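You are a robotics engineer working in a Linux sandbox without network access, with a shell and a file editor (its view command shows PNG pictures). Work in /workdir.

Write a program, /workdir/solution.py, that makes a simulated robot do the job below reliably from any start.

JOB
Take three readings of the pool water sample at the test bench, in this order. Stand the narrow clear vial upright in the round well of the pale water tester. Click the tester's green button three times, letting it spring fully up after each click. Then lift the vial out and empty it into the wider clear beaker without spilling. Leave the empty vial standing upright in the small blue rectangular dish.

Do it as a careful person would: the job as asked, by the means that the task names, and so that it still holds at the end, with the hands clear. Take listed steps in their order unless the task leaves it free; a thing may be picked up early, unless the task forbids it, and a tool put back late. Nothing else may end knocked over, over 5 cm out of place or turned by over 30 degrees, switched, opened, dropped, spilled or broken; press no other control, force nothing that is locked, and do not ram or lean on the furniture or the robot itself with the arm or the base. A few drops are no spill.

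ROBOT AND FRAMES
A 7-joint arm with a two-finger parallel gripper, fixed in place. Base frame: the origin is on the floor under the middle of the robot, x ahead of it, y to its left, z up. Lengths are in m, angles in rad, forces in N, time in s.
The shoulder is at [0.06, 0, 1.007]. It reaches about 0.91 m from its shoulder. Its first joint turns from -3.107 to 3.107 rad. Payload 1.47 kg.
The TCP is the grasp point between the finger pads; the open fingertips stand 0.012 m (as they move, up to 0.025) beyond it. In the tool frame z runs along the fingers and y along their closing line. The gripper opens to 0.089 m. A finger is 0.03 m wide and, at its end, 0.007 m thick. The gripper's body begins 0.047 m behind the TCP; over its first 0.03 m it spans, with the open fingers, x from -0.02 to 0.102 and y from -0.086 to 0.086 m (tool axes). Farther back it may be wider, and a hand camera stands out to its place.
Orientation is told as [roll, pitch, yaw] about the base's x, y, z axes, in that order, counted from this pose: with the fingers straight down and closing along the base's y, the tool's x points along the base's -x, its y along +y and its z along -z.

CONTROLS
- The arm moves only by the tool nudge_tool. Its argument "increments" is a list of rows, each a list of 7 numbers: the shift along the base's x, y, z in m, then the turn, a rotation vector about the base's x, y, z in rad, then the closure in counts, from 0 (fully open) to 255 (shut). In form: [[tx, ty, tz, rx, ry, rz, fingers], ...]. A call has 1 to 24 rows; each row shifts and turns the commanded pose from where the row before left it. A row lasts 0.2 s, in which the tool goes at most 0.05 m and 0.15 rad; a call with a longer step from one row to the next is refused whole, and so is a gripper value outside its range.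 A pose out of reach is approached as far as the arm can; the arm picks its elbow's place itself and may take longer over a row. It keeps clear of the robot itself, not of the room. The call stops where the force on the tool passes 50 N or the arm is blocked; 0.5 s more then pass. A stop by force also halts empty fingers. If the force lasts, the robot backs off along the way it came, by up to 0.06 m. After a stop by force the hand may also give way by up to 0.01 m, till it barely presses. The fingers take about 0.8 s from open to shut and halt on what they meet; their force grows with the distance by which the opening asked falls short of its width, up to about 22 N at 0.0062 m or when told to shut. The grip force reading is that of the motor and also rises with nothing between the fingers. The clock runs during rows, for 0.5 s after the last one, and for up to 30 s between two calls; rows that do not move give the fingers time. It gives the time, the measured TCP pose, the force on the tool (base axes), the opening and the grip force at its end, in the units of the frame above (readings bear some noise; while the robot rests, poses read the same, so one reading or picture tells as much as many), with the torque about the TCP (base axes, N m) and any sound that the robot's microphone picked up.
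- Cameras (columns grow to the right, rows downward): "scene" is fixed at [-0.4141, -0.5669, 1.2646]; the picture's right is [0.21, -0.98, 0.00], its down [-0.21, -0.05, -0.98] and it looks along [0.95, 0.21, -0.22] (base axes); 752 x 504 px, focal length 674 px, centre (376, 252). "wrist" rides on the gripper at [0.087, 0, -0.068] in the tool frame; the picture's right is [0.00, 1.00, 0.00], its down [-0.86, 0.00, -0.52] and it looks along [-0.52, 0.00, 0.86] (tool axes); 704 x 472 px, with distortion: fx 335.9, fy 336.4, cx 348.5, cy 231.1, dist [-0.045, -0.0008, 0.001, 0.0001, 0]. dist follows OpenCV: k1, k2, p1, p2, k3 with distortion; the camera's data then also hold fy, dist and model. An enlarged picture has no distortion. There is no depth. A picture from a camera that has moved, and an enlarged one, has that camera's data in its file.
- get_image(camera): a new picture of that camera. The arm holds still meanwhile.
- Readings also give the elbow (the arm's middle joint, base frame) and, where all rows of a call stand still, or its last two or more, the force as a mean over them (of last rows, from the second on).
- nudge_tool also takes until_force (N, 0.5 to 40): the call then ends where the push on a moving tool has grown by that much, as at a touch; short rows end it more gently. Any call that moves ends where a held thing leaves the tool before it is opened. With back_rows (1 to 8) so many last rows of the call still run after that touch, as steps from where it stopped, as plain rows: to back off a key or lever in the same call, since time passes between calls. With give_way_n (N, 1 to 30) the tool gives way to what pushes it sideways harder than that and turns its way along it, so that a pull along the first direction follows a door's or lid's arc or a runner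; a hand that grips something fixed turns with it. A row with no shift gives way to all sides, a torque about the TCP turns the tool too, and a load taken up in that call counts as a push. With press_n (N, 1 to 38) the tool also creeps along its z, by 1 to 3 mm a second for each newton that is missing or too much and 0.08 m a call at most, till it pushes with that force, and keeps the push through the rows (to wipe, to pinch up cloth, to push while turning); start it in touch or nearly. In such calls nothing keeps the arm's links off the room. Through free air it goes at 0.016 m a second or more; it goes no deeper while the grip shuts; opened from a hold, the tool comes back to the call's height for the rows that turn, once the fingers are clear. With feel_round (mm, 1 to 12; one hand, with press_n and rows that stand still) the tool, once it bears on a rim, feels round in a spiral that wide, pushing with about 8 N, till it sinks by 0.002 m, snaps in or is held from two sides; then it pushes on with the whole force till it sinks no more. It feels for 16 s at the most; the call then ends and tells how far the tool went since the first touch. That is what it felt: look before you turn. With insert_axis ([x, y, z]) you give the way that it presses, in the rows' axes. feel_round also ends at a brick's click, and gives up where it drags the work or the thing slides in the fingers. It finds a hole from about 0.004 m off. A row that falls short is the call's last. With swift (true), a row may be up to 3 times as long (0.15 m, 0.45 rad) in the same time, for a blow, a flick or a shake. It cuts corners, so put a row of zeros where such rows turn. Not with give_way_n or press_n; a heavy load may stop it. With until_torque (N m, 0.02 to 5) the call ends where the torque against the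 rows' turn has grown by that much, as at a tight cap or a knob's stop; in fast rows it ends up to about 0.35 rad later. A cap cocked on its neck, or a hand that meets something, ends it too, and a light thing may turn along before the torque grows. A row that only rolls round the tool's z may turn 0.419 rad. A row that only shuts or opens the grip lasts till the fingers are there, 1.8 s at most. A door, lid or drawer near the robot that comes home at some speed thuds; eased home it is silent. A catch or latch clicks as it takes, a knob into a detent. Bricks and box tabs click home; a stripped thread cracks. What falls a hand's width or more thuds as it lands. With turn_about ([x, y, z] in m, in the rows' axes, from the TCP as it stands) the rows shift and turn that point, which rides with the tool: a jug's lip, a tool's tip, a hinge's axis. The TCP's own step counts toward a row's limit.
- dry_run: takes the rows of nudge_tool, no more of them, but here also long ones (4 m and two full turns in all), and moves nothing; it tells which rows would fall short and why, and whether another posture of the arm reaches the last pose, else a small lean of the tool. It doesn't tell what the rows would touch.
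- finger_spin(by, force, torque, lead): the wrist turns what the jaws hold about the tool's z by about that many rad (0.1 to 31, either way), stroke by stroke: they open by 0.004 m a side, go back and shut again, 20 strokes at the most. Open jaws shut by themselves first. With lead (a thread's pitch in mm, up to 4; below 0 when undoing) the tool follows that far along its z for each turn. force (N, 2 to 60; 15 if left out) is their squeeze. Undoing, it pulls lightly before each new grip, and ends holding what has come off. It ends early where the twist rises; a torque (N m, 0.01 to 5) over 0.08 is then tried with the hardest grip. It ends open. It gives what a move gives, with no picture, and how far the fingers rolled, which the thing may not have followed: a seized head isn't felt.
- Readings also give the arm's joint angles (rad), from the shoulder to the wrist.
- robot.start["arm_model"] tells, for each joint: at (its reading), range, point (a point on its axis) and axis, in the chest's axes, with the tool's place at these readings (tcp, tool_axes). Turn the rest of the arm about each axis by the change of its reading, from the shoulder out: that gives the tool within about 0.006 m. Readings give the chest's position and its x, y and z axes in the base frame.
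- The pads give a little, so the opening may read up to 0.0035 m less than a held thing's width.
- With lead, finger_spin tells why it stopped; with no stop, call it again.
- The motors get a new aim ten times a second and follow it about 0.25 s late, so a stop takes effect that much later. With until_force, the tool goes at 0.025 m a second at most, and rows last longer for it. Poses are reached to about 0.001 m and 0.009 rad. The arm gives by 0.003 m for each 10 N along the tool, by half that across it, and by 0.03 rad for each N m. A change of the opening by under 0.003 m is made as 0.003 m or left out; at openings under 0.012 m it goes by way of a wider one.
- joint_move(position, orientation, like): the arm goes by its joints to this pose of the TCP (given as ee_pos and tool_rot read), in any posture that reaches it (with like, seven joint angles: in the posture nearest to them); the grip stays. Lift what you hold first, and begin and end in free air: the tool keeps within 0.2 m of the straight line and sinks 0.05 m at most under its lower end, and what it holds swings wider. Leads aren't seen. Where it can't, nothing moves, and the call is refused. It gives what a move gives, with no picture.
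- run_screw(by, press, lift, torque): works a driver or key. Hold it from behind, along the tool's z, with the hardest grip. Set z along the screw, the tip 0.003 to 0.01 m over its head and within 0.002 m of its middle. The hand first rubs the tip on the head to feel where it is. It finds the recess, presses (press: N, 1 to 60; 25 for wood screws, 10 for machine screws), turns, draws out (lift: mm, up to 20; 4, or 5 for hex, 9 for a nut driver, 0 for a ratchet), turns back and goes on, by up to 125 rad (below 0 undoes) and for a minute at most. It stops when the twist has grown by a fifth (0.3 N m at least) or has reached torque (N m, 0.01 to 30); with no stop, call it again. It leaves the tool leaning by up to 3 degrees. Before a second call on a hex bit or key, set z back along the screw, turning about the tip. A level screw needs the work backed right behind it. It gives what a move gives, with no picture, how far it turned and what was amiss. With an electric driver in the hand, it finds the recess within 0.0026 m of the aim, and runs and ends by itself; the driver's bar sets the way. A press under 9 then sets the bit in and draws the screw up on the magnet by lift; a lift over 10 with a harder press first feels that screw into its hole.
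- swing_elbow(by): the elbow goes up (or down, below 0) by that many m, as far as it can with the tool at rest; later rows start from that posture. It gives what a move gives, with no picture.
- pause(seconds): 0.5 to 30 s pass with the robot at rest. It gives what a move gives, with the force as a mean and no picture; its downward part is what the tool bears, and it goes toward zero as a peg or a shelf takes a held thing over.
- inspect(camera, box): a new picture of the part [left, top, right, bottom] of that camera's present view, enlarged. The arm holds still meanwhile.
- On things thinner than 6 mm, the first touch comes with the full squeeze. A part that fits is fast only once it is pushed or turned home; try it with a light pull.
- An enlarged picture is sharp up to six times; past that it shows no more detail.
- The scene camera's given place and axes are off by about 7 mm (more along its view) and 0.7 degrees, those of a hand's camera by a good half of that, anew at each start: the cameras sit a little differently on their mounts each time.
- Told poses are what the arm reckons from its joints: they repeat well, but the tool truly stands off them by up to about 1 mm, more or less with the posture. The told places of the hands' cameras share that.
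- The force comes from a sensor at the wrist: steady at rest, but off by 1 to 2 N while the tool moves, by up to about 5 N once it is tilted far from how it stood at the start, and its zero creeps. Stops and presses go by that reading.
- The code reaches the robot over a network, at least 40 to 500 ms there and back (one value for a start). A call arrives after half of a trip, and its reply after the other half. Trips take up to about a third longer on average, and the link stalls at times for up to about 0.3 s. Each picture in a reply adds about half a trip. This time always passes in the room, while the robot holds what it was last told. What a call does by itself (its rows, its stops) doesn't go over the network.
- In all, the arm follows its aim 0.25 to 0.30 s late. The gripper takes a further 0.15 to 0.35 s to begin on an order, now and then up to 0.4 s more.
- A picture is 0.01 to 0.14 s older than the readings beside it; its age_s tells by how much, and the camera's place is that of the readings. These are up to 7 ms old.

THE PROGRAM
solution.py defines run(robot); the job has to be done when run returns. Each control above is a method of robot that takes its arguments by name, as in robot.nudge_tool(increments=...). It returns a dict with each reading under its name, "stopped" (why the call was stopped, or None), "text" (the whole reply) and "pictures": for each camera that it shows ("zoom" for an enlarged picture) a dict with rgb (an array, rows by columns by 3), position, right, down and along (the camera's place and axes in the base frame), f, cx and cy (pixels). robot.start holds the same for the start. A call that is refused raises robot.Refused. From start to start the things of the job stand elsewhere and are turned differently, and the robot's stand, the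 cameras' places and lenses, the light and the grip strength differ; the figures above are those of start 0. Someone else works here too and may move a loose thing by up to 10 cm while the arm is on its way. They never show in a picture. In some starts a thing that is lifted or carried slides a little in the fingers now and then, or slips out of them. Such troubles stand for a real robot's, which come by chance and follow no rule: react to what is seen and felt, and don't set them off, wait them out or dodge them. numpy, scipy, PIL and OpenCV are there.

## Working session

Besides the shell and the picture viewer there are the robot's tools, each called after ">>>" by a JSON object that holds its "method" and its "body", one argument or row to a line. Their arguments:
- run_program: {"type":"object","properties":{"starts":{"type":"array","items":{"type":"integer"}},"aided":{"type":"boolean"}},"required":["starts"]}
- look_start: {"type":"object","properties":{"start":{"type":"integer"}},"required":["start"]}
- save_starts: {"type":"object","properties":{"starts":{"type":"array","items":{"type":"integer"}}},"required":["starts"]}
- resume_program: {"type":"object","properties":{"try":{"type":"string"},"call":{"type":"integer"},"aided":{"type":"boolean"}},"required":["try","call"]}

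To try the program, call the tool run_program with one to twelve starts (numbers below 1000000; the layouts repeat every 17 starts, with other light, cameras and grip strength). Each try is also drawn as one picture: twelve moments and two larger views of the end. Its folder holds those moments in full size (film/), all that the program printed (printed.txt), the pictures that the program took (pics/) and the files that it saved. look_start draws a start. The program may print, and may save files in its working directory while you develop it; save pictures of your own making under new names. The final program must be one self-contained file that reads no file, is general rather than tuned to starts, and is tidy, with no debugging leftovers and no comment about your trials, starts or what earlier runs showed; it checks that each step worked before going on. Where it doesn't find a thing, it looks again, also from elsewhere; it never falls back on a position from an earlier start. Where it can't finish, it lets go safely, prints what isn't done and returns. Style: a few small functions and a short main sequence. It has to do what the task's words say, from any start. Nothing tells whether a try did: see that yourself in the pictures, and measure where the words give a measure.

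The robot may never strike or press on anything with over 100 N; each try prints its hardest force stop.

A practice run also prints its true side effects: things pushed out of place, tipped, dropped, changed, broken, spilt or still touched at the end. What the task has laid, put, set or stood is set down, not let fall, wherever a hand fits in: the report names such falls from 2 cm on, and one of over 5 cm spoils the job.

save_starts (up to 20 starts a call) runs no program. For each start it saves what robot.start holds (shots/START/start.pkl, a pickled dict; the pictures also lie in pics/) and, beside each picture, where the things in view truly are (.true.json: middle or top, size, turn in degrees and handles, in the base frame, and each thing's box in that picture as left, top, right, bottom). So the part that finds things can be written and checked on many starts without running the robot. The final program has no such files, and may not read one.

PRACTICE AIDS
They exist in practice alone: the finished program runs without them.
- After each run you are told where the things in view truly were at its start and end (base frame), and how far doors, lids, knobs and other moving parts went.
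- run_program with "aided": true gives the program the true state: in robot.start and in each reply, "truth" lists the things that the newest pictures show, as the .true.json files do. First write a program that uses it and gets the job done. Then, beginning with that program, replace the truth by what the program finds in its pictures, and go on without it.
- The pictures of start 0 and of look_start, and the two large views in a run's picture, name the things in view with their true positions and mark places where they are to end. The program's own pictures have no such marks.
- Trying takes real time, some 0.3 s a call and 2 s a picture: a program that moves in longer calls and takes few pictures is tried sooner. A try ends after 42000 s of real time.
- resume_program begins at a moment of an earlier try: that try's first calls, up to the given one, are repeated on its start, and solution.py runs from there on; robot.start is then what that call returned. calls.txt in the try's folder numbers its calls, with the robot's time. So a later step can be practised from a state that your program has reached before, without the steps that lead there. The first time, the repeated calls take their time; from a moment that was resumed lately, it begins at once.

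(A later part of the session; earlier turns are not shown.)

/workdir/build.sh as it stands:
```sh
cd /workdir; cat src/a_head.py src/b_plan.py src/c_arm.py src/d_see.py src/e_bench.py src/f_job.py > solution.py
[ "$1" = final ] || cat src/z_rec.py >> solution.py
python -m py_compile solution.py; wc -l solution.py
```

```bash
cd /workdir && sed -n 330,700p solution.py
```

```text
            before = self.tcp
            self.reading = self.robot.pause(seconds=0.5)
            if np.linalg.norm(self.tcp - before) < 0.001:
                return

    def rows_to(self, poses):
        points = np.vstack([self.tcp, poses[:, :3]])
        turns = Rotation.from_matrix(np.concatenate([[self.axes], axes_of(poses)]))
        return np.column_stack([np.diff(points, axis=0), (turns[1:] * turns[:-1].inv()).as_rotvec(),
                                np.full(len(poses), self.closure)])

    def can_follow(self, route):
        rows = self.rows_to(paced(route, count=24))
        return "would fall short" not in self.robot.dry_run(increments=rows.tolist())["text"]

    def follow(self, *route, pace=1.0, **options):
        """Go along the waypoints; returns why the arm stopped early, if it did."""
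        poses = paced([self.pose, *route], pace)
        for part in np.array_split(poses, np.ceil(len(poses) / 24)):
            stopped = self.nudge(self.rows_to(part), **options)
            left = self.rows_to(part[-1:])[0]
            if stopped or np.linalg.norm(left[:3]) + 0.14 * np.linalg.norm(left[3:6]) > 0.012:
                return stopped or "the pose was not reached"
        return None

    def move(self, *route, pace=1.0):
        stopped = self.follow(*route, pace=pace)
        if stopped:
            raise Trouble(f"the arm stopped: {stopped}")
        if np.linalg.norm(self.tcp - route[-1][:3]) > 0.002:
            self.settle()

    def start_plan(self, options, solids):
        """Travel to the first pose of the best plan that the arm can go through; returns that plan."""
        heights = LOADED_HEIGHTS if self.hold else FREE_HEIGHTS
        for _, plan in options[:10]:
            for route in plan_routes(self.pose, plan[0], self.spheres, solids, heights)[:12:3]:
                if self.can_follow([*route, *plan[1:]]):
                    self.move(*route[1:])
                    return plan
        raise NoWay("there is no clear way for the arm")

    def unwind(self, azimuth):
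        """Go by the joints to a high pose that faces this way, with the elbow up and the wrist unwound."""
        for radius, z, tilt in ((0.36, 1.22, 25), (0.42, 1.22, 50), (0.36, 1.28, 10), (0.42, 1.16, 25)):
            pose = np.array([*from_polar(azimuth, radius), z, 0, tilt, 0])
            turn = Rotation.from_matrix(axes_of(pose) @ TOOL_DOWN).as_euler("xyz")
            with suppress(self.robot.Refused):
                self.reading = self.robot.joint_move(position=pose[:3].tolist(), orientation=turn.tolist(),
                                                     like=[float(azimuth), 0, 0, 1.8, 0, 0.8, 0])
                if np.linalg.norm(self.tcp - pose[:3]) < 0.02:
                    return
        raise Trouble("the arm can't take its working posture")

    def grip(self, opening):
        closure = round(255 * (1 - opening / OPEN))
        if closure != self.closure:
            self.closure = closure
            self.nudge([[0, 0, 0, 0, 0, 0, closure]] * 4)


def paced(route, pace=1.0, count=None):
    """One pose per row along the waypoints, easing in and out."""
    poses = through(*route)
    steps = np.diff(poses, axis=0)
    turned = abs(steps[:, 3] + np.degrees(np.diff(polar(poses)[0]))) + np.hypot(steps[:, 4], steps[:, 5])
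    cost = np.maximum(np.linalg.norm(steps[:, :3], axis=1) / 0.028, turned / 5)
    done = np.concatenate([[0], np.cumsum(cost + 1e-9)])
    share = np.linspace(0, 1, 1 + (count or int(done[-1] / pace) + 3))[1:]
    aims = done[-1] * share ** 2 * (3 - 2 * share)
    return np.column_stack([np.interp(aims, done, column) for column in poses.T])


# ---------------------------------------------------------------- seeing

class View:
    """A picture with its camera."""

    def __init__(self, picture):
        self.rgb = np.asarray(picture["rgb"], np.float32)
        self.axes = np.array([picture["right"], picture["down"], picture["along"]])
        self.eye = np.array(picture["position"])
        self.focal = np.array([picture["f"], picture.get("fy", picture["f"])])
        self.middle = np.array([picture["cx"], picture["cy"]]) - 0.5
        self.bend = picture.get("dist", (0, 0))[:2]
        self.clear = np.ones(self.rgb.shape[:2], np.float32)

    def correct(self, shift, gains):
        """Move the camera along its own axes and take out its colour cast."""
        self.eye += shift @ self.axes
        self.rgb *= gains

    def pixels(self, points):
        """Where the points show in the picture; far outside it where they do not."""
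        local = (points - self.eye) @ self.axes.T
        flat = local[..., :2] / np.maximum(local[..., 2:], 1e-3)
        r2 = np.minimum(np.sum(flat ** 2, -1, keepdims=True), 4)
        return flat * (1 + self.bend[0] * r2 + self.bend[1] * r2 ** 2) * self.focal + self.middle

    def hide(self, points, radii):
        """Leave out what these spheres cover."""
        depths = (points - self.eye) @ self.axes[2]
        for pixel, radius, depth in zip(self.pixels(points), radii, depths):
            if depth > 0.065:
                cv2.circle(self.clear, (int(pixel[0]), int(pixel[1])), int(self.focal[0] * radius / depth), 0, -1)

    def plan(self, centre, half, step):
        """The picture laid out on the level plane round the centre, and where that is in sight."""
        ticks = np.arange(-round(half / step), round(half / step) + 1) * step
        grid = np.stack([*np.meshgrid(ticks, ticks), np.zeros((len(ticks),) * 2)], -1) + centre
        at = self.pixels(grid).astype(np.float32)
        rgb = cv2.remap(self.rgb, at, None, cv2.INTER_LINEAR, borderMode=cv2.BORDER_REPLICATE)
        return grid, rgb, cv2.erode(cv2.remap(self.clear, at, None, cv2.INTER_NEAREST), None)


def edge_field(rgb):
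    """The direction of the edges as a doubled angle, of length 1 where they stand out of the grain."""
    smooth = cv2.GaussianBlur(rgb, (0, 0), 0.8)
    gx, gy = cv2.Scharr(smooth, -1, 1, 0), cv2.Scharr(smooth, -1, 0, 1)
    xx, yy, xy = (cv2.GaussianBlur(part.sum(2), (0, 0), 0.6) for part in (gx * gx, gy * gy, gx * gy))
    strength = xx + yy + 4 * np.percentile(xx + yy, 40) + 1500
    return (xx - yy) / strength, 2 * xy / strength


def is_green(rgb):
    return rgb[..., 1] > 1.2 * np.maximum(rgb[..., 0], rgb[..., 2]) + 5


def is_blue(rgb):
    return rgb[..., 2] > 1.22 * rgb[..., 0] + 2


def is_bluish(rgb):
    return (rgb[..., 2] > 1.1 * rgb[..., 0]) & (rgb[..., 2] < 1.55 * rgb[..., 0])


def is_lit(rgb):
    return rgb[..., 0] > 36


def is_dark(rgb):
    return rgb[..., 0] < 100


# A level rim at height z: a circle, or a box of half sides `half` grown by the radius, round a tint.
Outline = namedtuple("Outline", "z radius wall half tint", defaults=(0.0, (0, 0), None))
Match = namedtuple("Match", "score point yaw")
OUTLINES = {
    "button": Outline(BUTTON_Z, BUTTON_R, tint=is_green),
    "well": Outline(WELL_RIM_Z, 0.0252, 0.002),
    "battery": Outline(BATTERY_TOP_Z, 0.004, 0.0, (0.07, 0.05), is_dark),
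    "beaker": Outline(BEAKER_RIM_Z, 0.0387, 0.001, tint=is_bluish),
    "dish": Outline(DISH_RIM_Z, 0.0095, 0.001, (0.03, 0.02), is_blue),
    "vial": Outline(BENCH_Z + VIAL_H, 0.0194, 0.0012, tint=is_lit),
}
LEAST_SCORE = {"battery": 0.42, "beaker": 0.55, "dish": 0.5, "vial": 0.63}


def outline_kernel(outline, yaw, step):
    """Weights along the outline, and the doubled angle of its normal there."""
    size = int((np.hypot(*outline.half) + outline.radius + outline.wall) / step) + 4
    x, y = np.meshgrid(*[np.arange(-size, size + 1) * step] * 2)
    sides = abs(np.stack([x * np.cos(yaw) + y * np.sin(yaw), y * np.cos(yaw) - x * np.sin(yaw)], -1))
    gap = np.linalg.norm(np.maximum(sides - outline.half, 0), axis=2) - outline.radius
    weight = np.exp(-((abs(gap) - outline.wall / 2) / max(0.0006, step)) ** 2)
    return weight / weight.sum(), 2 * np.arctan2(*np.gradient(gap))


def find_outline(view, name, centre, reach, allowed=None):
    """The best match within reach of the centre, at its height; near the centre it may be half hidden."""
    outline = OUTLINES[name]
    step = np.clip(np.linalg.norm(view.eye - centre) / view.focal[0], 0.0003, 0.001)
    step = max(step, reach / (130 if any(outline.half) else 280))
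    grid, rgb, seen = view.plan(centre, reach + outline.radius + np.hypot(*outline.half) + 0.005, step)
    cos, sin = edge_field(rgb) * seen
    yaws = np.radians(np.arange(0, 180, 5)) if any(outline.half) else [0]
    off = np.linalg.norm(grid - centre, axis=2)
    fits = []
    for yaw in yaws:
        weight, angle = outline_kernel(outline, yaw, step)
        fit = cv2.filter2D(cos, -1, weight * np.cos(angle)) + cv2.filter2D(sin, -1, weight * np.sin(angle))
        fits.append(fit / np.maximum(cv2.filter2D(seen, -1, weight), np.where(off < 0.01, 0.5, 0.8)))
    score = np.max(fits, 0) * (off <= reach)
    if outline.tint:
        size = int(1.3 * (outline.radius + outline.half[1]) / step) | 1
        score *= cv2.blur(outline.tint(rgb) * seen, (size, size)) > 0.3
    if allowed:
        likely = score > 0.3
        score[likely] *= allowed(grid[likely])
    row, column = np.unravel_index(np.argmax(score), score.shape)
    near = np.linalg.norm(grid - grid[row, column], axis=2) < 0.003
    point = np.average(grid[near], 0, np.maximum(score[near] - 0.85 * score[row, column], 1e-9))
    return Match(score[row, column], point, yaws[np.argmax([fit[row, column] for fit in fits])])


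def best_match(matches):
    return max(matches, key=lambda match: match.score)


def shows_dish(view, dish):
    """Whether the dish's place, though partly hidden, is bluer than the bench round it."""
    outline = OUTLINES["dish"]
    grid, rgb, _ = view.plan(dish.point, 0.06, 0.001)
    gap = gaps(grid, [solid(dish.point, outline.half, BENCH_Z, 1, outline.radius, dish.yaw)])[..., 0]
    return is_blue(rgb[gap == 0]).mean() > is_blue(rgb[(gap > 0.006) & (gap < 0.02)]).mean() + 0.15


def green_spots(view):
    """Rough places of the green spots that could be the button, those on the palest ground first."""
    green = is_green(cv2.GaussianBlur(view.rgb, (0, 0), 1)).astype(np.uint8)
    _, labels, stats, middles = cv2.connectedComponentsWithStats(green)
    spots = []
    for label in 1 + np.flatnonzero(stats[1:, cv2.CC_STAT_AREA] > 15):
        ray = np.append((middles[label] - view.middle) / view.focal, 1) @ view.axes
        depth = (BUTTON_Z - view.eye[2]) / min(ray[2], -1e-3)
        point = view.eye + depth * ray
        width = stats[label, 2:4].max() * depth / view.focal[0]
        if 0.3 < polar(point)[1] < 0.95 and 1.3 < width / BUTTON_R < 3.5:
            spot = (labels == label).astype(np.uint8)
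            around = cv2.dilate(spot, None, iterations=5) > cv2.dilate(spot, None, iterations=2)
            spots.append((np.percentile(view.rgb[around].min(1), 30), point))
    return [point for _, point in best_first(spots)]


def find_tester(view):
    """The matches of the button and the well by name; none unless both show."""
    for spot in green_spots(view):
        button = find_outline(view, "button", spot, 0.02)
        well = find_outline(view, "well", at_height(button.point, WELL_RIM_Z), BUTTON_TO_WELL + 0.008,
                            lambda points: np.linalg.norm(points - button.point, axis=1) > BUTTON_TO_WELL - 0.008)
        if min(button.score, well.score) > 0.55:
            return {"button": button, "well": well}
    return {}


def slope_field(rgb):
    """The way in which the picture gets brighter, of length 1 where that stands out of the grain."""
    slope = np.dstack(np.gradient(cv2.GaussianBlur(rgb.mean(2), (0, 0), 0.9))[::-1])
    strength = np.sum(slope ** 2, 2, keepdims=True)
    return slope / np.sqrt(strength + 4 * np.percentile(strength, 40) + 0.5)


def ring_slopes(view, slopes, centres, axis):
    """The slopes round circles as wide as the vial's bore, as complex numbers with the real part inward."""
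    turn = np.linspace(0, 2 * np.pi, 48, endpoint=False)[:, None]
    ring = BORE_R * (np.cos(turn) * ACROSS + np.sin(turn) * np.cross(ACROSS, axis))
    at = view.pixels(centres[:, None] + ring).astype(np.float32)
    inward = unit(at.mean(1, keepdims=True) - at)
    return (cv2.remap(slopes, at, None, cv2.INTER_LINEAR) @ (1, 1j)) / (inward @ (1, 1j))


def fit_rim(view, slopes, mouths, axis):
    """How well the best of the mouths shows a dark rim round a brighter inside, and that mouth."""
    scores = np.mean(ring_slopes(view, slopes, mouths, axis).real ** 3, 1)
    return scores.max(), np.average(mouths, 0, np.maximum(scores - 0.9 * scores.max(), 1e-12))


def fit_bore(view, slopes, mouth, axis):
    """How well a circle, the water's edge or the floor's, shows down the bore, and its depth."""
    places = np.mgrid[0.046:VIAL_H + 0.001:0.003, -0.0015:0.002:0.00075].reshape(2, -1).T
    scores = np.mean(ring_slopes(view, slopes, mouth + places @ [-axis, ACROSS], axis) ** 2, 1).real
    return scores.max(), places[np.argmax(scores), 0]


def find_hold(view, tcp, axes, hold):
    """How the vial sits in the fingers, judged from its rim and its bore, and whether water shows in it."""
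    view, slopes = copy(view), slope_field(view.rgb).astype(np.float32)
    view.eye, view.axes = (view.eye - tcp) @ axes, view.axes @ axes
    sight = unit(hold.mouth - CAMERA)
    shifts = np.mgrid[-0.018:0.05:0.0015, -0.02:0.025:0.0005].reshape(2, -1).T
    mouths = hold.mouth + shifts @ [sight, np.cross(ACROSS, sight)]
    aside = max(np.outer(np.linspace(-0.0016, 0.0016, 9), ACROSS),
                key=lambda shift: fit_rim(view, slopes, mouths + shift, hold.axis)[0])
    fits = [(0.7, hold, False)]
    for turn in np.arange(-27, 19, 1.5):
        axis = planned_hold(upright_tilt(hold) + turn).axis
        rim, mouth = fit_rim(view, slopes, mouths + aside, axis)
        bore, depth = fit_bore(view, slopes, mouth, axis)
        fitted = Hold(mouth - aside, axis if abs(turn) > 2 else hold.axis)
        fits.append((rim + max(bore, 0.45) - 0.008 * abs(turn), fitted, bore > 0.7 and depth < VIAL_H - 0.014))
    return best_first(fits)[0][1:]


def fingertips(views):
    """Where the tips of the two open fingers show, from views with changing backgrounds."""
    grey = np.percentile([view.rgb.mean(2) for view in views], 70, axis=0)
    tips = []
    for left in (120, 410):
        part = grey[250:390, left:left + 170]
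        dark = part < (np.percentile(part, 10) + np.median(part[:25])) / 2
        _, labels, stats, _ = cv2.connectedComponentsWithStats(dark.astype(np.uint8))
        rows, columns = np.nonzero(labels == 1 + np.argmax(stats[1:, cv2.CC_STAT_AREA]))
        tips.append((columns[:600].mean() + left, rows[:600].mean() + 250))
    return np.array(tips)


def camera_shift(views):
    """How far the hand camera sits off its told place, judged by where the open fingers show."""
    view = views[0]
    rays = (fingertips(views) - view.middle) / view.focal
    rays /= 1 + view.bend[0] * np.sum(rays ** 2, 1, keepdims=True)
    depth = FINGERTIP_SPAN / np.linalg.norm(rays[1] - rays[0])
    return FINGERTIP_MIDDLE - depth * np.append(rays.mean(0), 1)


# ---------------------------------------------------------------- knowing the bench

class Bench:
    """Where the things were last seen; one that has gone missing from there has a score of 0."""

    def __init__(self, arm):
        self.arm, self.found = arm, {}
        self.shift, self.gains = np.zeros(3), np.ones(3)

    @property
    def yaw(self):
        x, y, _ = self.found["well"].point - self.found["button"].point
        return np.arctan2(y, x)

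    def at(self, x, y):
        """The point of the bench top with these bench coordinates."""
        return at_height(self.found["well"].point, BENCH_Z) + Rotation.from_euler("z", self.yaw).apply((x, y, 0))

    def solids(self, *without):
        """What the arm has to keep clear of, the bench first."""
        boxes = np.array(FITTINGS if "tester" in without else FITTINGS + TESTER)
        solids = [solid(self.at(*(low + high)[:2] / 2), (high - low) / 2, low[2], high[2], yaw=self.yaw)
                  for low, high in boxes]
        for name in self.found.keys() - without:
            _, point, yaw = self.found[name]
            solids += [solid(point, half, BENCH_Z, point[2] + rise, radius, yaw)
                       for half, radius, rise in BODIES.get(name, [])]
        return solids

    def room(self, points, *without):
        """How far the bench under each point is from anything that stands on it; 0 off the bench."""
        gap = gaps(at_height(points, BENCH_Z), self.solids(*without))
        return gap[:, 1:].min(1) * (gap[:, 0] < 0.001)

    def look(self):
        self.arm.settle()
        view = View(self.arm.robot.get_image(camera="wrist")["pictures"]["wrist"])
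        view.correct(self.shift, self.gains)
        spheres = self.arm.spheres
        view.hide(self.arm.tcp + spheres[:, :3] @ self.arm.axes.T, spheres[:, 3])
        return view

    def look_at(self, point, distance):
        arm = self.arm
        tilts = [upright_tilt(arm.hold)] if arm.hold else [25, 35, 45, 55, 65]
        arm.start_plan(plan_views(point, distance, tilts, arm.spheres, self.solids()), self.solids())
        return self.look()

    def match(self, view, name, centre, reach):
        """The best match of a loose thing at a place where it can stand."""
        needed = OUTLINES[name].radius + OUTLINES[name].half[1] - 0.006
        matches = [find_outline(view, name, centre, reach, lambda points: self.room(points, name, "vial") > needed)]
        if name == "vial":
            matches.append(find_outline(view, name, at_height(self.found["well"].point, MOUTH_Z["well"]), 0.008))
        return best_match(matches)

    def knows(self, name):
        return name in self.found and self.found[name].score > 0

    def search(self, views, aims):
        """Look in the views for the loose things whose places are not known."""
        for name, least in LEAST_SCORE.items():
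            if not self.knows(name) and not (name == "vial" and self.arm.hold):
                match = best_match(self.match(view, name, at_height(aim, OUTLINES[name].z), 0.3)
                                   for view, aim in zip(views, aims))
                if match.score > least:
```

```bash
cd /workdir && sed -n 700,1004p solution.py
```

```text
                if match.score > least:
                    self.found[name] = match

    def place(self, name):
        """Where the thing's rim is; one that is missing is looked for from place after place."""
        aims = [self.at(x, y) for x, y in product((-0.22, -0.04, 0.14), (-0.33, -0.11, 0.11, 0.33))]
        if not self.knows(name):
            self.search([self.look()], [self.arm.tcp])
        while not self.knows(name):
            if not aims:
                raise Missing(f"the {name} is nowhere to be seen")
            aim = aims.pop(np.argmin(np.linalg.norm(aims - self.arm.tcp, axis=1)))
            self.search([self.look_at(aim, 0.33)], [aim])
        return self.found[name].point

    def mouth_at(self, name):
        """Where the vial's mouth is when it stands at the named place."""
        place = self.place(name)
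        return at_height(place, MOUTH_Z.get(name, place[2]))

    def has_vial(self, name):
        return not self.arm.hold and np.linalg.norm((self.place("vial") - self.place(name))[:2]) < 0.012

    def stands(self):
        """The mouth's places if the vial stands where it last stood, in the well or on clear bench, nearest first."""
        grid = product(np.arange(-0.24, 0.13, 0.04), np.arange(-0.4, 0.41, 0.04))
        spots = np.array([self.at(x, y) + VIAL_H * UP for x, y in grid])
        clear = (self.room(spots) > 0.07) & (abs(polar(spots)[1] - 0.63) < 0.18)
        if "dish" in self.found:
            clear &= np.linalg.norm(spots - self.mouth_at("dish"), axis=1) > 0.09
        return sorted([self.mouth_at("stand"), self.mouth_at("well"), *spots[clear]],
                      key=lambda spot: np.linalg.norm((spot - self.arm.tcp)[:2]))

    def recheck(self, name, view):
        """See that the thing is still in its place and nothing has been moved; returns how far it is off."""
        before = dict(self.found)
        self.found[name] = before[name]._replace(score=0)
        for other in sorted(before.keys() & {"beaker", "dish", "vial"}):
            match = self.match(view, other, before[other].point, 0.11)
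            if match.score > (LEAST_SCORE[name] if other == name else 0.8):
                self.found[other] = match
        if not self.knows(name):
            raise Trouble(f"the {name} is not where it should be")
        for other, match in before.items():
            if np.linalg.norm(self.found[other].point - match.point) > (0.012 if other == name else 0.02):
                raise Trouble(f"the {other} has been moved")
        return self.found[name].point - before[name].point


# ---------------------------------------------------------------- handling the vial

def plans_for(bench, name, hold):
    """Ways to take the vial, to pour it into the beaker, or to stand it at the named place."""
    if name == "beaker":
        return plan_pours(bench.place(name), hold, bench.solids("vial", "beaker"))
    mouth = bench.mouth_at(name)
    solids = bench.solids("vial", "well") if np.isclose(mouth[2], MOUTH_Z["well"]) else bench.solids("vial")
    return plan_visits(mouth, hold.mouth, [upright_tilt(hold)], hand_spheres(AJAR), solids)


def choose_hold(bench, tilts, stations):
    """The hold that leaves the most room at all stations; the first tilt is preferred."""
    def merit(tilt):
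        options = [plans_for(bench, name, planned_hold(tilt)) for name in stations]
        return sum(plans[0][0] if plans else -1 for plans in options) - 2e-4 * abs(tilt - tilts[0])
    return planned_hold(max(tilts, key=merit))


def pick_up(arm, bench, tilts, onward):
    """Unless it is held, take the vial under its rim and lift it, in a hold that suits the onward stations."""
    if arm.hold:
        return
    hold = choose_hold(bench, tilts, [*onward, "vial"])
    arm.grip(AJAR)
    plan = arm.start_plan(plans_for(bench, "vial", hold), bench.solids())
    plan[:, :3] += bench.recheck("vial", bench.look())
    arm.move(*plan, pace=0.4)
    plan[:, :3] += bench.recheck("vial", bench.look())
    arm.move(plan[-1])
    arm.grip(2 * VIAL_R + 0.008)
    arm.grip(TIGHT)
    if not arm.gripping:
        raise Trouble("the fingers did not close on the vial")
    arm.hold, bench.found["stand"] = hold, bench.found.pop("vial")
    arm.move(plan[0], pace=0.15)
    measure_hold(arm, bench.look())
    require_firm_hold(arm)


def measure_hold(arm, view):
    """See how the vial sits in the fingers now; returns whether water shows in it."""
    if not arm.gripping:
        raise Trouble("the vial has left the fingers")
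    arm.hold, water = find_hold(view, arm.tcp, arm.axes, arm.hold)
    return water


def require_firm_hold(arm):
    if np.linalg.norm(arm.hold.mouth - GRIP_DEPTH * arm.hold.axis - GRIP_POINT) > 0.009:
        raise Slid("the vial has slid in the fingers")


def carry_to(arm, bench, name):
    """Bring the vial upright over the named place; returns the view from there."""
    arm.start_plan(plans_for(bench, name, arm.hold), bench.solids())
    view = bench.look()
    measure_hold(arm, view)
    return view


def lower(arm, pose):
    """Go down to the pose until a touch is felt, and return whether one was; on a rim, try beside it."""
    for shift in 0.003 * np.array([(0, 0), (1, 0), (0, 1), (-1, 0), (0, -1)]):
        aim = pose + np.pad(shift, (0, 4))
        arm.move(raised(aim, np.clip(arm.tcp[2] - aim[2] + 0.005, 0.005, 0.045)), pace=0.4)
        touched = arm.follow(raised(aim, -0.008), pace=0.15, until_force=4)
        if arm.tcp[2] < aim[2] + 0.02:
            return bool(touched)
    return False


def set_down(arm, bench, name):
    """Lower the vial on the place under it until it is felt to stand, let go, and see it stand there."""
    mouth = bench.mouth_at(name)
    pose = pose_for(mouth, arm.hold.mouth, arm.pose[3], upright_tilt(arm.hold))
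    touched = lower(arm, pose)
    measure_hold(arm, bench.look())
    height, upright = arm.tcp[2] + arm.axes[2] @ arm.hold.mouth, arm.axes[2] @ arm.hold.axis > 0.99
    if not touched or not upright or height > mouth[2] + 0.005:
        raise Trouble("the vial did not come down on its foot")
    arm.grip(AJAR)
    arm.hold, bench.found["vial"] = None, Match(1, mouth, 0)
    arm.move(raised(pose, HOVER), pace=0.4)
    bench.recheck("vial", bench.look())


def let_go(arm, bench):
    """Stand a held vial at the nearest safe place that has room for the hand."""
    if not arm.hold:
        return
    for spot in bench.stands():
        bench.found["stand"] = Match(1, spot, 0)
        if plans_for(bench, "stand", arm.hold):
            break
    if np.linalg.norm((bench.place("stand") - arm.tcp)[:2]) > 0.02:
        carry_to(arm, bench, "stand")
    set_down(arm, bench, "stand")


# ---------------------------------------------------------------- the steps

def locate_tester(arm, bench):
    """Turn to where the scene camera shows a green spot, else round the room, until the tester is seen."""
    spots = green_spots(View(arm.robot.get_image(camera="scene")["pictures"]["scene"]))
    for azimuth in [polar(spot)[0] for spot in spots[:2]] + [-1.4, -0.7, 0, 0.7, 1.4]:
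        arm.unwind(azimuth)
        arm.move(np.array([*from_polar(azimuth, 0.42), 1.22, 0, 50, 0]))
        bench.found = find_tester(bench.look())
        if bench.found:
            return
    raise Missing("the tester is nowhere to be seen")


def survey(arm, bench):
    """Look at the tester and round it, calibrate the camera on these views, and find the things in them."""
    aims = [bench.at(x, y) for x, y in ((-0.03, 0), (-0.13, -0.22), (0.14, -0.22), (0.14, 0.22), (-0.13, 0.22))]
    views = [bench.look_at(aim, distance) for aim, distance in zip(aims, (0.3, 0.42, 0.42, 0.42, 0.42))]
    shift, colour = camera_shift(views), np.median(views[0].rgb, (0, 1))
    gains = colour.mean() / colour
    for view in views:
        view.correct(shift, gains)
    tester = find_tester(views[0])
    if not tester:
        raise Trouble("the tester does not show from close by")
    bench.found, bench.shift, bench.gains = tester, shift, gains
    bench.search(views, aims)


def measure_well(arm, bench):
    """Refine the tester's place from close by, since the vial has little play in the well."""
    well = bench.place("well")
    match = find_outline(bench.look_at(well, 0.18), "well", well, 0.008)
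    if match.score < 0.55:
        raise Trouble("the well does not show")
    for name in ("well", "button"):
        bench.found[name] = match._replace(point=bench.place(name) + match.point - well)


def load_tester(arm, bench):
    bench.place("beaker")
    if not bench.has_vial("well"):
        pick_up(arm, bench, (40, 45, 50, 55, 60), ["well"])
        carry_to(arm, bench, "well")
        set_down(arm, bench, "well")


def click(arm, bench):
    """Press the button with the shut fingertips until it is heard or felt to go home, and lift off."""
    arm.grip(0)
    options = plan_visits(bench.place("button"), PRESSING_EDGE, (15, 25, 35), arm.spheres, bench.solids("tester"))
    plan = arm.start_plan(options, bench.solids())
    arm.move(raised(plan[-1], 0.006), pace=0.6)
    at_rest = arm.reading["force"][2]
    for extra in (0.006, 0.009, 0.012):
        arm.follow(raised(plan[-1], -BUTTON_TRAVEL - extra), pace=0.15)
        push, sunk = arm.reading["force"][2] - at_rest, plan[-1, 2] - arm.tcp[2]
        clicked = "click" in str(arm.reading.get("heard")) or (push > 5 and sunk > BUTTON_TRAVEL)
        if clicked or push > 25:
            break
    arm.follow(plan[0], pace=0.6)
    if not clicked:
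        raise Trouble("the button did not click")


def empty_vial(arm, bench):
    """Tip the vial a little to see the beaker, then on past level, let it drain and bring it upright."""
    pick_up(arm, bench, (50, 45, 55, 60), ["dish", "beaker"])
    plan = arm.start_plan(plans_for(bench, "beaker", arm.hold), bench.solids())
    planned, roll = arm.hold, abs(plan[:, 5])
    try:
        arm.move(*plan[roll <= 45], pace=0.5)
        view = bench.look()
        measure_hold(arm, view)
        require_firm_hold(arm)
        plan[:, :3] += bench.recheck("beaker", view)
        if np.linalg.norm(arm.hold.mouth - planned.mouth) > 0.005 or arm.hold.axis @ planned.axis < 0.99:
            raise Trouble("the vial has shifted in the fingers")
        arm.move(*plan[roll > 45], pace=0.5)
        arm.robot.pause(seconds=2)
    finally:
        arm.move(*plan[roll <= abs(arm.pose[5])][::-1], pace=0.8)
    if measure_hold(arm, bench.look()):
        raise Trouble("there is still water in the vial")


def park_vial(arm, bench):
    if bench.has_vial("dish"):
        return
    pick_up(arm, bench, (50, 45, 55, 60), ["dish"])
    require_firm_hold(arm)
    view = bench.look_at(bench.place("dish"), 0.27)
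    measure_hold(arm, view)
    bench.recheck("dish", view)
    if not shows_dish(carry_to(arm, bench, "dish"), bench.found["dish"]):
        raise Trouble("the dish does not show under the vial")
    set_down(arm, bench, "dish")
    bench.recheck("dish", bench.look())
    if not bench.has_vial("dish"):
        raise Trouble("the vial stands off the middle of the dish")


def withdraw(arm, bench):
    """Draw the hand back and up, clear of the bench."""
    azimuth = polar(arm.pose)[0]
    poses = [np.array([*from_polar(azimuth, radius), z, share * arm.pose[3], arm.pose[4], 0])
             for share, (radius, z) in product((0, 1), ((0.45, 1.2), (0.52, 1.15), (0.38, 1.15)))]
    arm.start_plan([(0, pose[None]) for pose in poses], bench.solids())


# ---------------------------------------------------------------- troubles

def recover(arm, bench, trouble):
    """Get the hand free and upright above the things, ready for a new try."""
    if not arm.gripping:
        arm.hold = None
        if arm.closure:
            arm.grip(AJAR)
    if isinstance(trouble, Slid):
        let_go(arm, bench)
    if bench.found:
        clear = raised(arm.pose, max(1.03 - arm.pose[2], 0))
        arm.follow(clear, clear * (1, 1, 1, 1, 1, 0), pace=0.5)
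        if isinstance(trouble, NoWay) or arm.wound_up:
            let_go(arm, bench)
            withdraw(arm, bench)
            arm.unwind(polar(bench.place("well"))[0])


def attempt(step, arm, bench):
    """Try the step a few times; returns whether it worked."""
    trouble = None
    for _ in range(8):
        try:
            if trouble:
                recover(arm, bench, trouble)
            step(arm, bench)
            return True
        except (Trouble, arm.robot.Refused) as error:
            print(f"{step.__name__}: {error}")
            if isinstance(error, Missing) and isinstance(trouble, Missing):
                break
            trouble = error
    return False


def run(robot):
    arm = Arm(robot)
    bench = Bench(arm)
    steps = [locate_tester, survey, measure_well, load_tester, click, click, click, empty_vial, park_vial]
    while steps and attempt(steps[0], arm, bench):
        steps.pop(0)
    if bench.found:
        attempt(let_go, arm, bench)
        attempt(withdraw, arm, bench)
    print("Not done: " + ", ".join(step.__name__ for step in steps) if steps else "Done.")
```

```bash
cd /workdir && python - <<'E'
from PIL import Image, ImageDraw
n=['046','054','059','064','070','074','082','089','094']
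W,H=528,354
im=Image.new('RGB',(W*3,H*3))
for i,k in enumerate(n):
    p=Image.open(f'runs/031_start207/pics/{k}_wrist.png').convert('RGB').resize((W,H))
    ImageDraw.Draw(p).text((5,5),k,fill=(255,0,0))
    im.paste(p,(W*(i%3),H*(i//3)))
im.save('/tmp/m207.png')
E
```

```text
(no output)
```

View /tmp/m207.png

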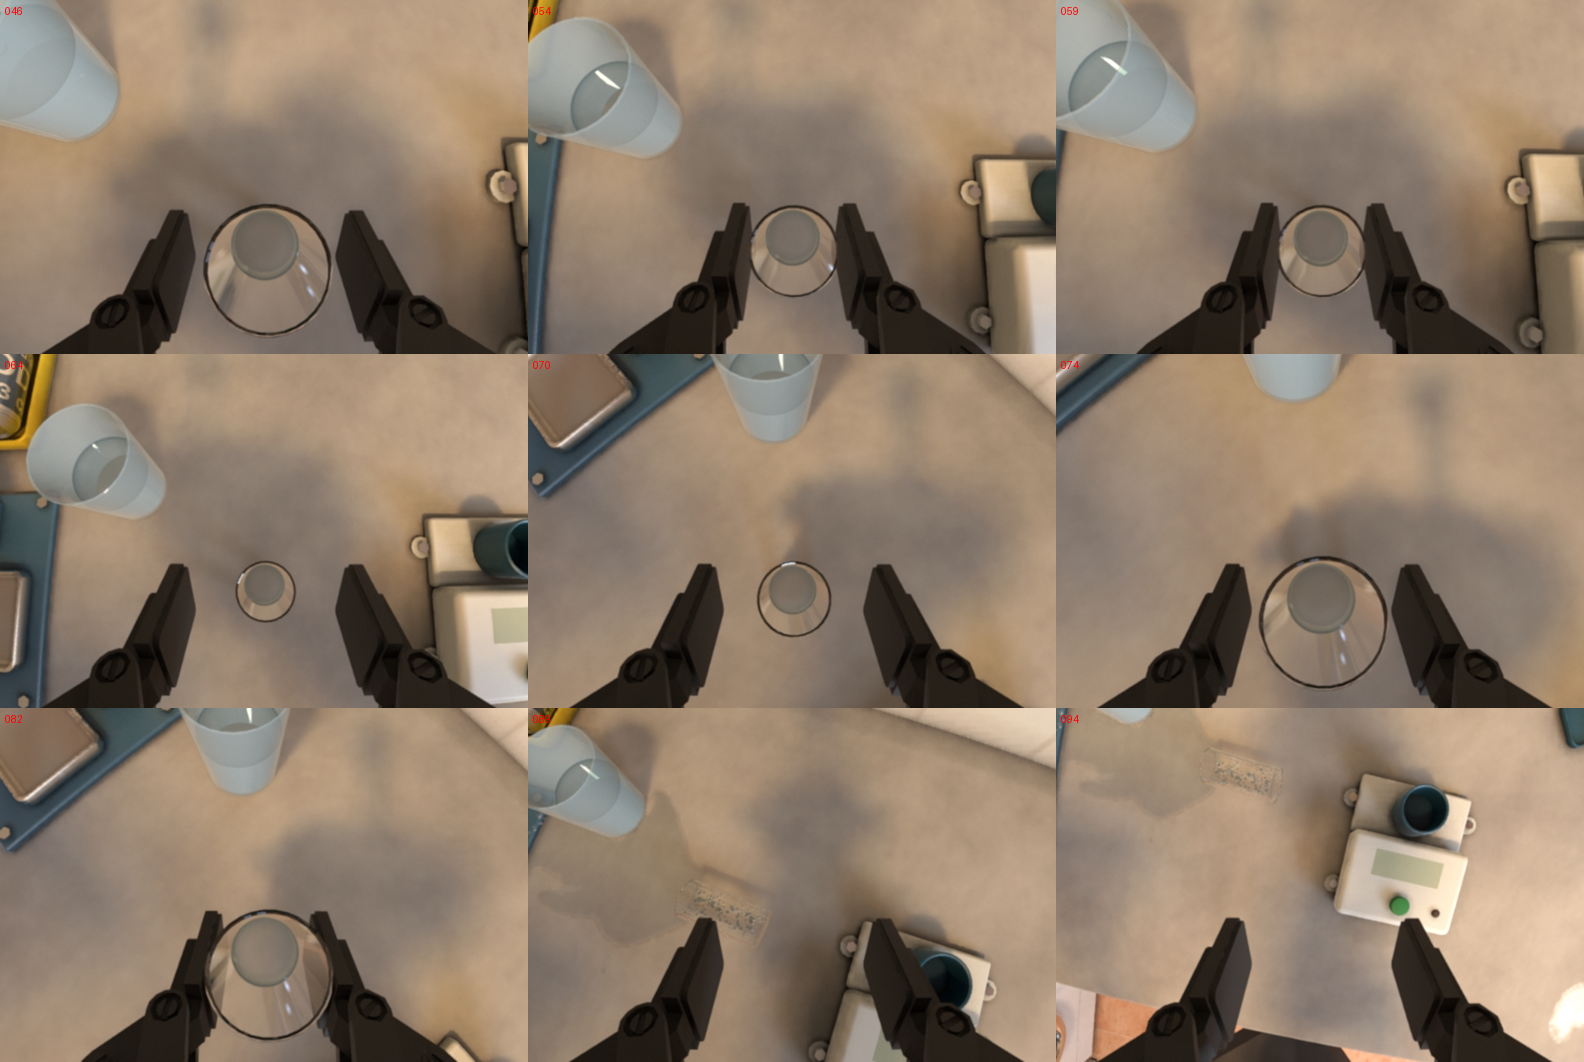

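```bash
cd /workdir && for s in 201 202 203 204 205 206 208 209 210 211 212; do echo "== $s: $(tr '\n' '|' < runs/031_start$s/printed.txt)"; done; ls runs/031_start211 runs/031_start211/pics | grep -v json | tr '\n' ' '; python - <<'E'
from PIL import Image, ImageDraw
import glob
W,H=422,283
S=[201,202,203,204,205,206,208,209,210,211,212]
im=Image.new('RGB',(W*4,H*3))
for i,s in enumerate(S):
    f=sorted(glob.glob(f'runs/031_start{s}/pics/*_wrist.png'))[-1]
    p=Image.open(f).convert('RGB').resize((W,H))
    ImageDraw.Draw(p).text((5,5),str(s),fill=(255,0,0))
    im.paste(p,(W*(i%4),H*(i//4)))
im.save('/tmp/ends.png')
fs=sorted(glob.glob('runs/031_start211/pics/*_wrist.png'))[13:29]
W,H=352,236
im=Image.new('RGB',(W*4,H*4))
for i,f in enumerate(fs):
    p=Image.open(f).convert('RGB').resize((W,H))
    ImageDraw.Draw(p).text((5,5),f[-13:-10],fill=(255,0,0))
    im.paste(p,(W*(i%4),H*(i//4)))
im.save('/tmp/m211.png')
E
cp solution.py /tmp/ran.py; sh build.sh final; cmp solution.py /tmp/ran.py && echo same-as-run
```

```text
== 201: Done.|
== 202: Done.|
== 203: Done.|
== 204: Done.|
== 205: Done.|
== 206: Done.|
== 208: Done.|
== 209: load_tester: the vial has slid in the fingers|Done.|
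== 210: Done.|
== 211: empty_vial: the vial has slid in the fingers|empty_vial: the arm stopped: stopped in row 17: the held thing left the tool; the commanded pose is now the measured one|Done.|
== 212: Done.|
runs/031_start211: calls.txt film film.png pics printed.txt solution.py  runs/031_start211/pics: 000_scene.png 000_wrist.png 001_scene.png 006_wrist.png 011_wrist.png 016_wrist.png 021_wrist.png 026_wrist.png 031_wrist.png 036_wrist.png 043_wrist.png 047_wrist.png 055_wrist.png 060_wrist.png 065_wrist.png 070_wrist.png 097_wrist.png 100_wrist.png 108_wrist.png 113_wrist.png 117_wrist.png 123_wrist.png 126_wrist.png 136_wrist.png 140_wrist.png 144_wrist.png 151_wrist.png 157_wrist.png 167_wrist.png 171_wrist.png 176_wrist.png 180_wrist.png 185_wrist.png 187_wrist.png 1004 solution.py
same-as-run
```

View /tmp/ends.png

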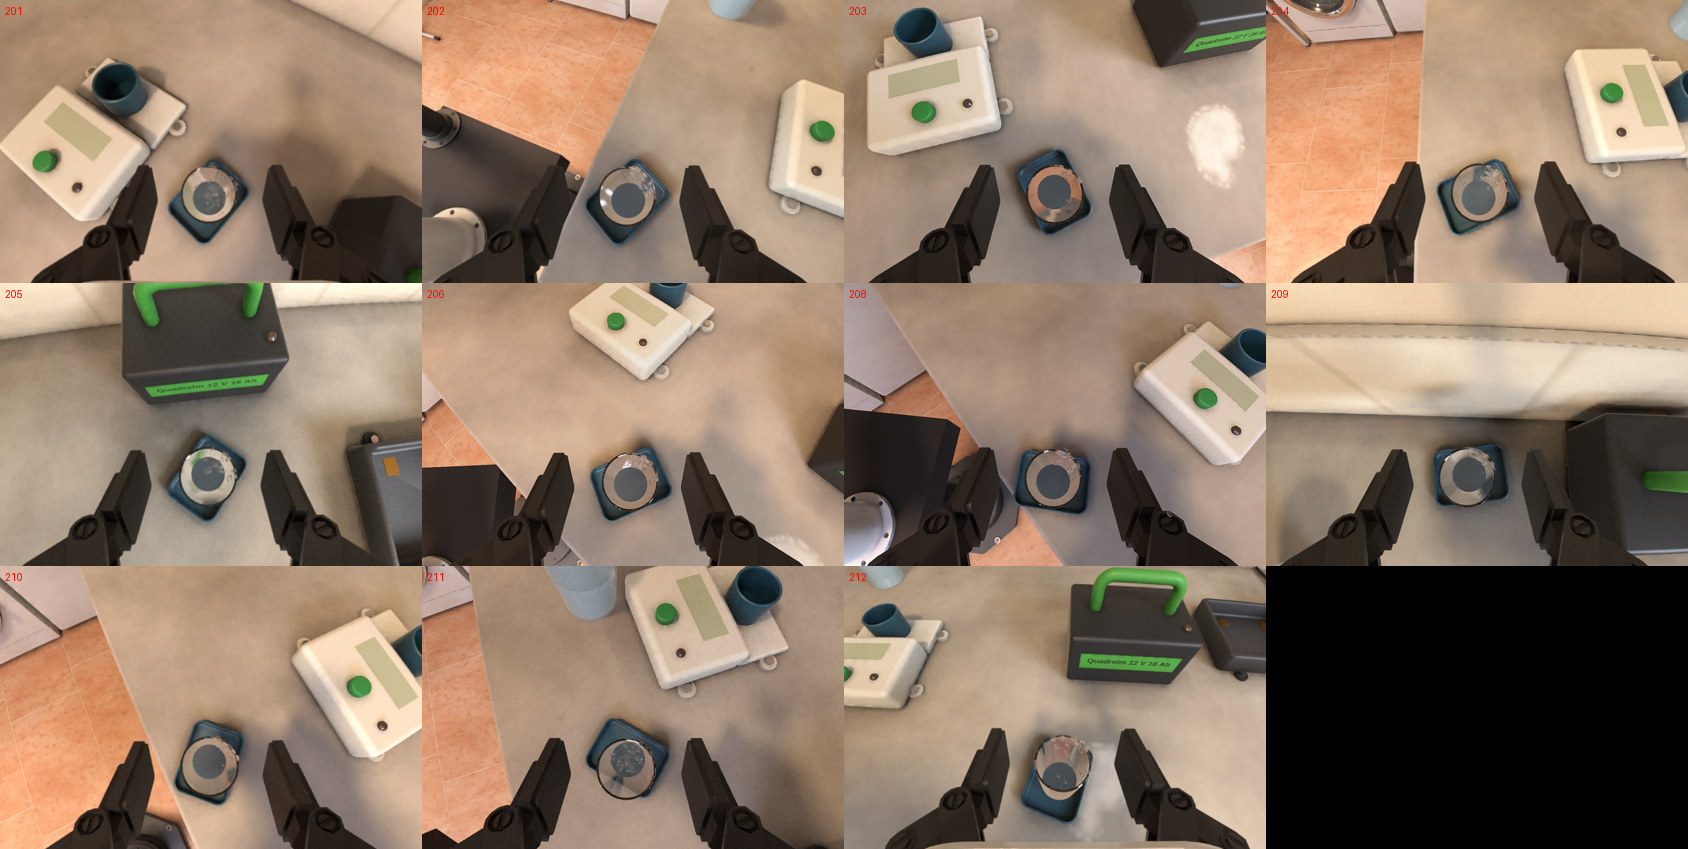

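View /tmp/m211.png

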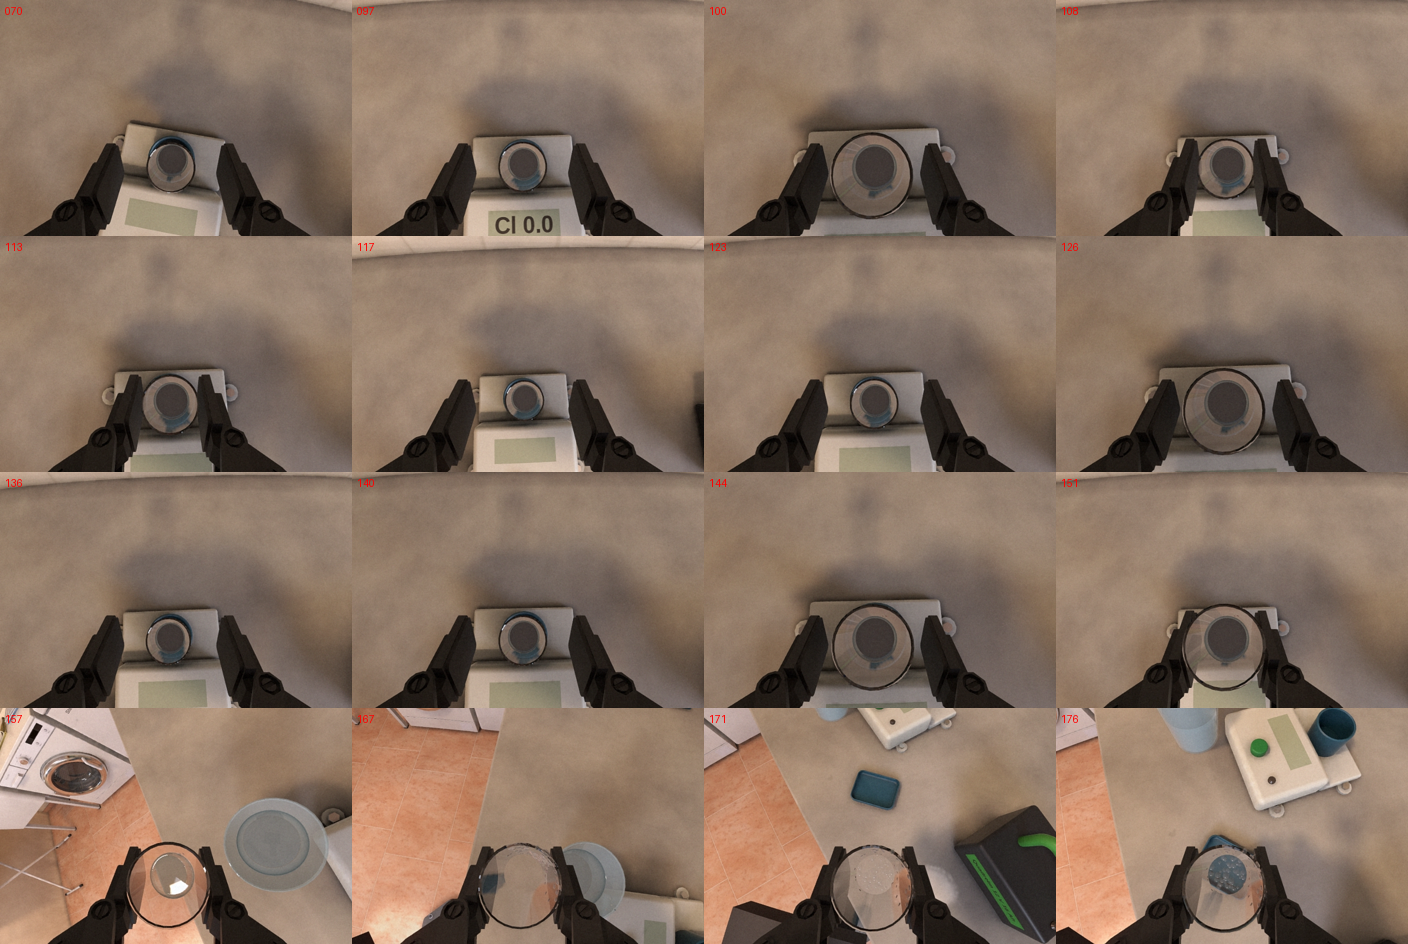

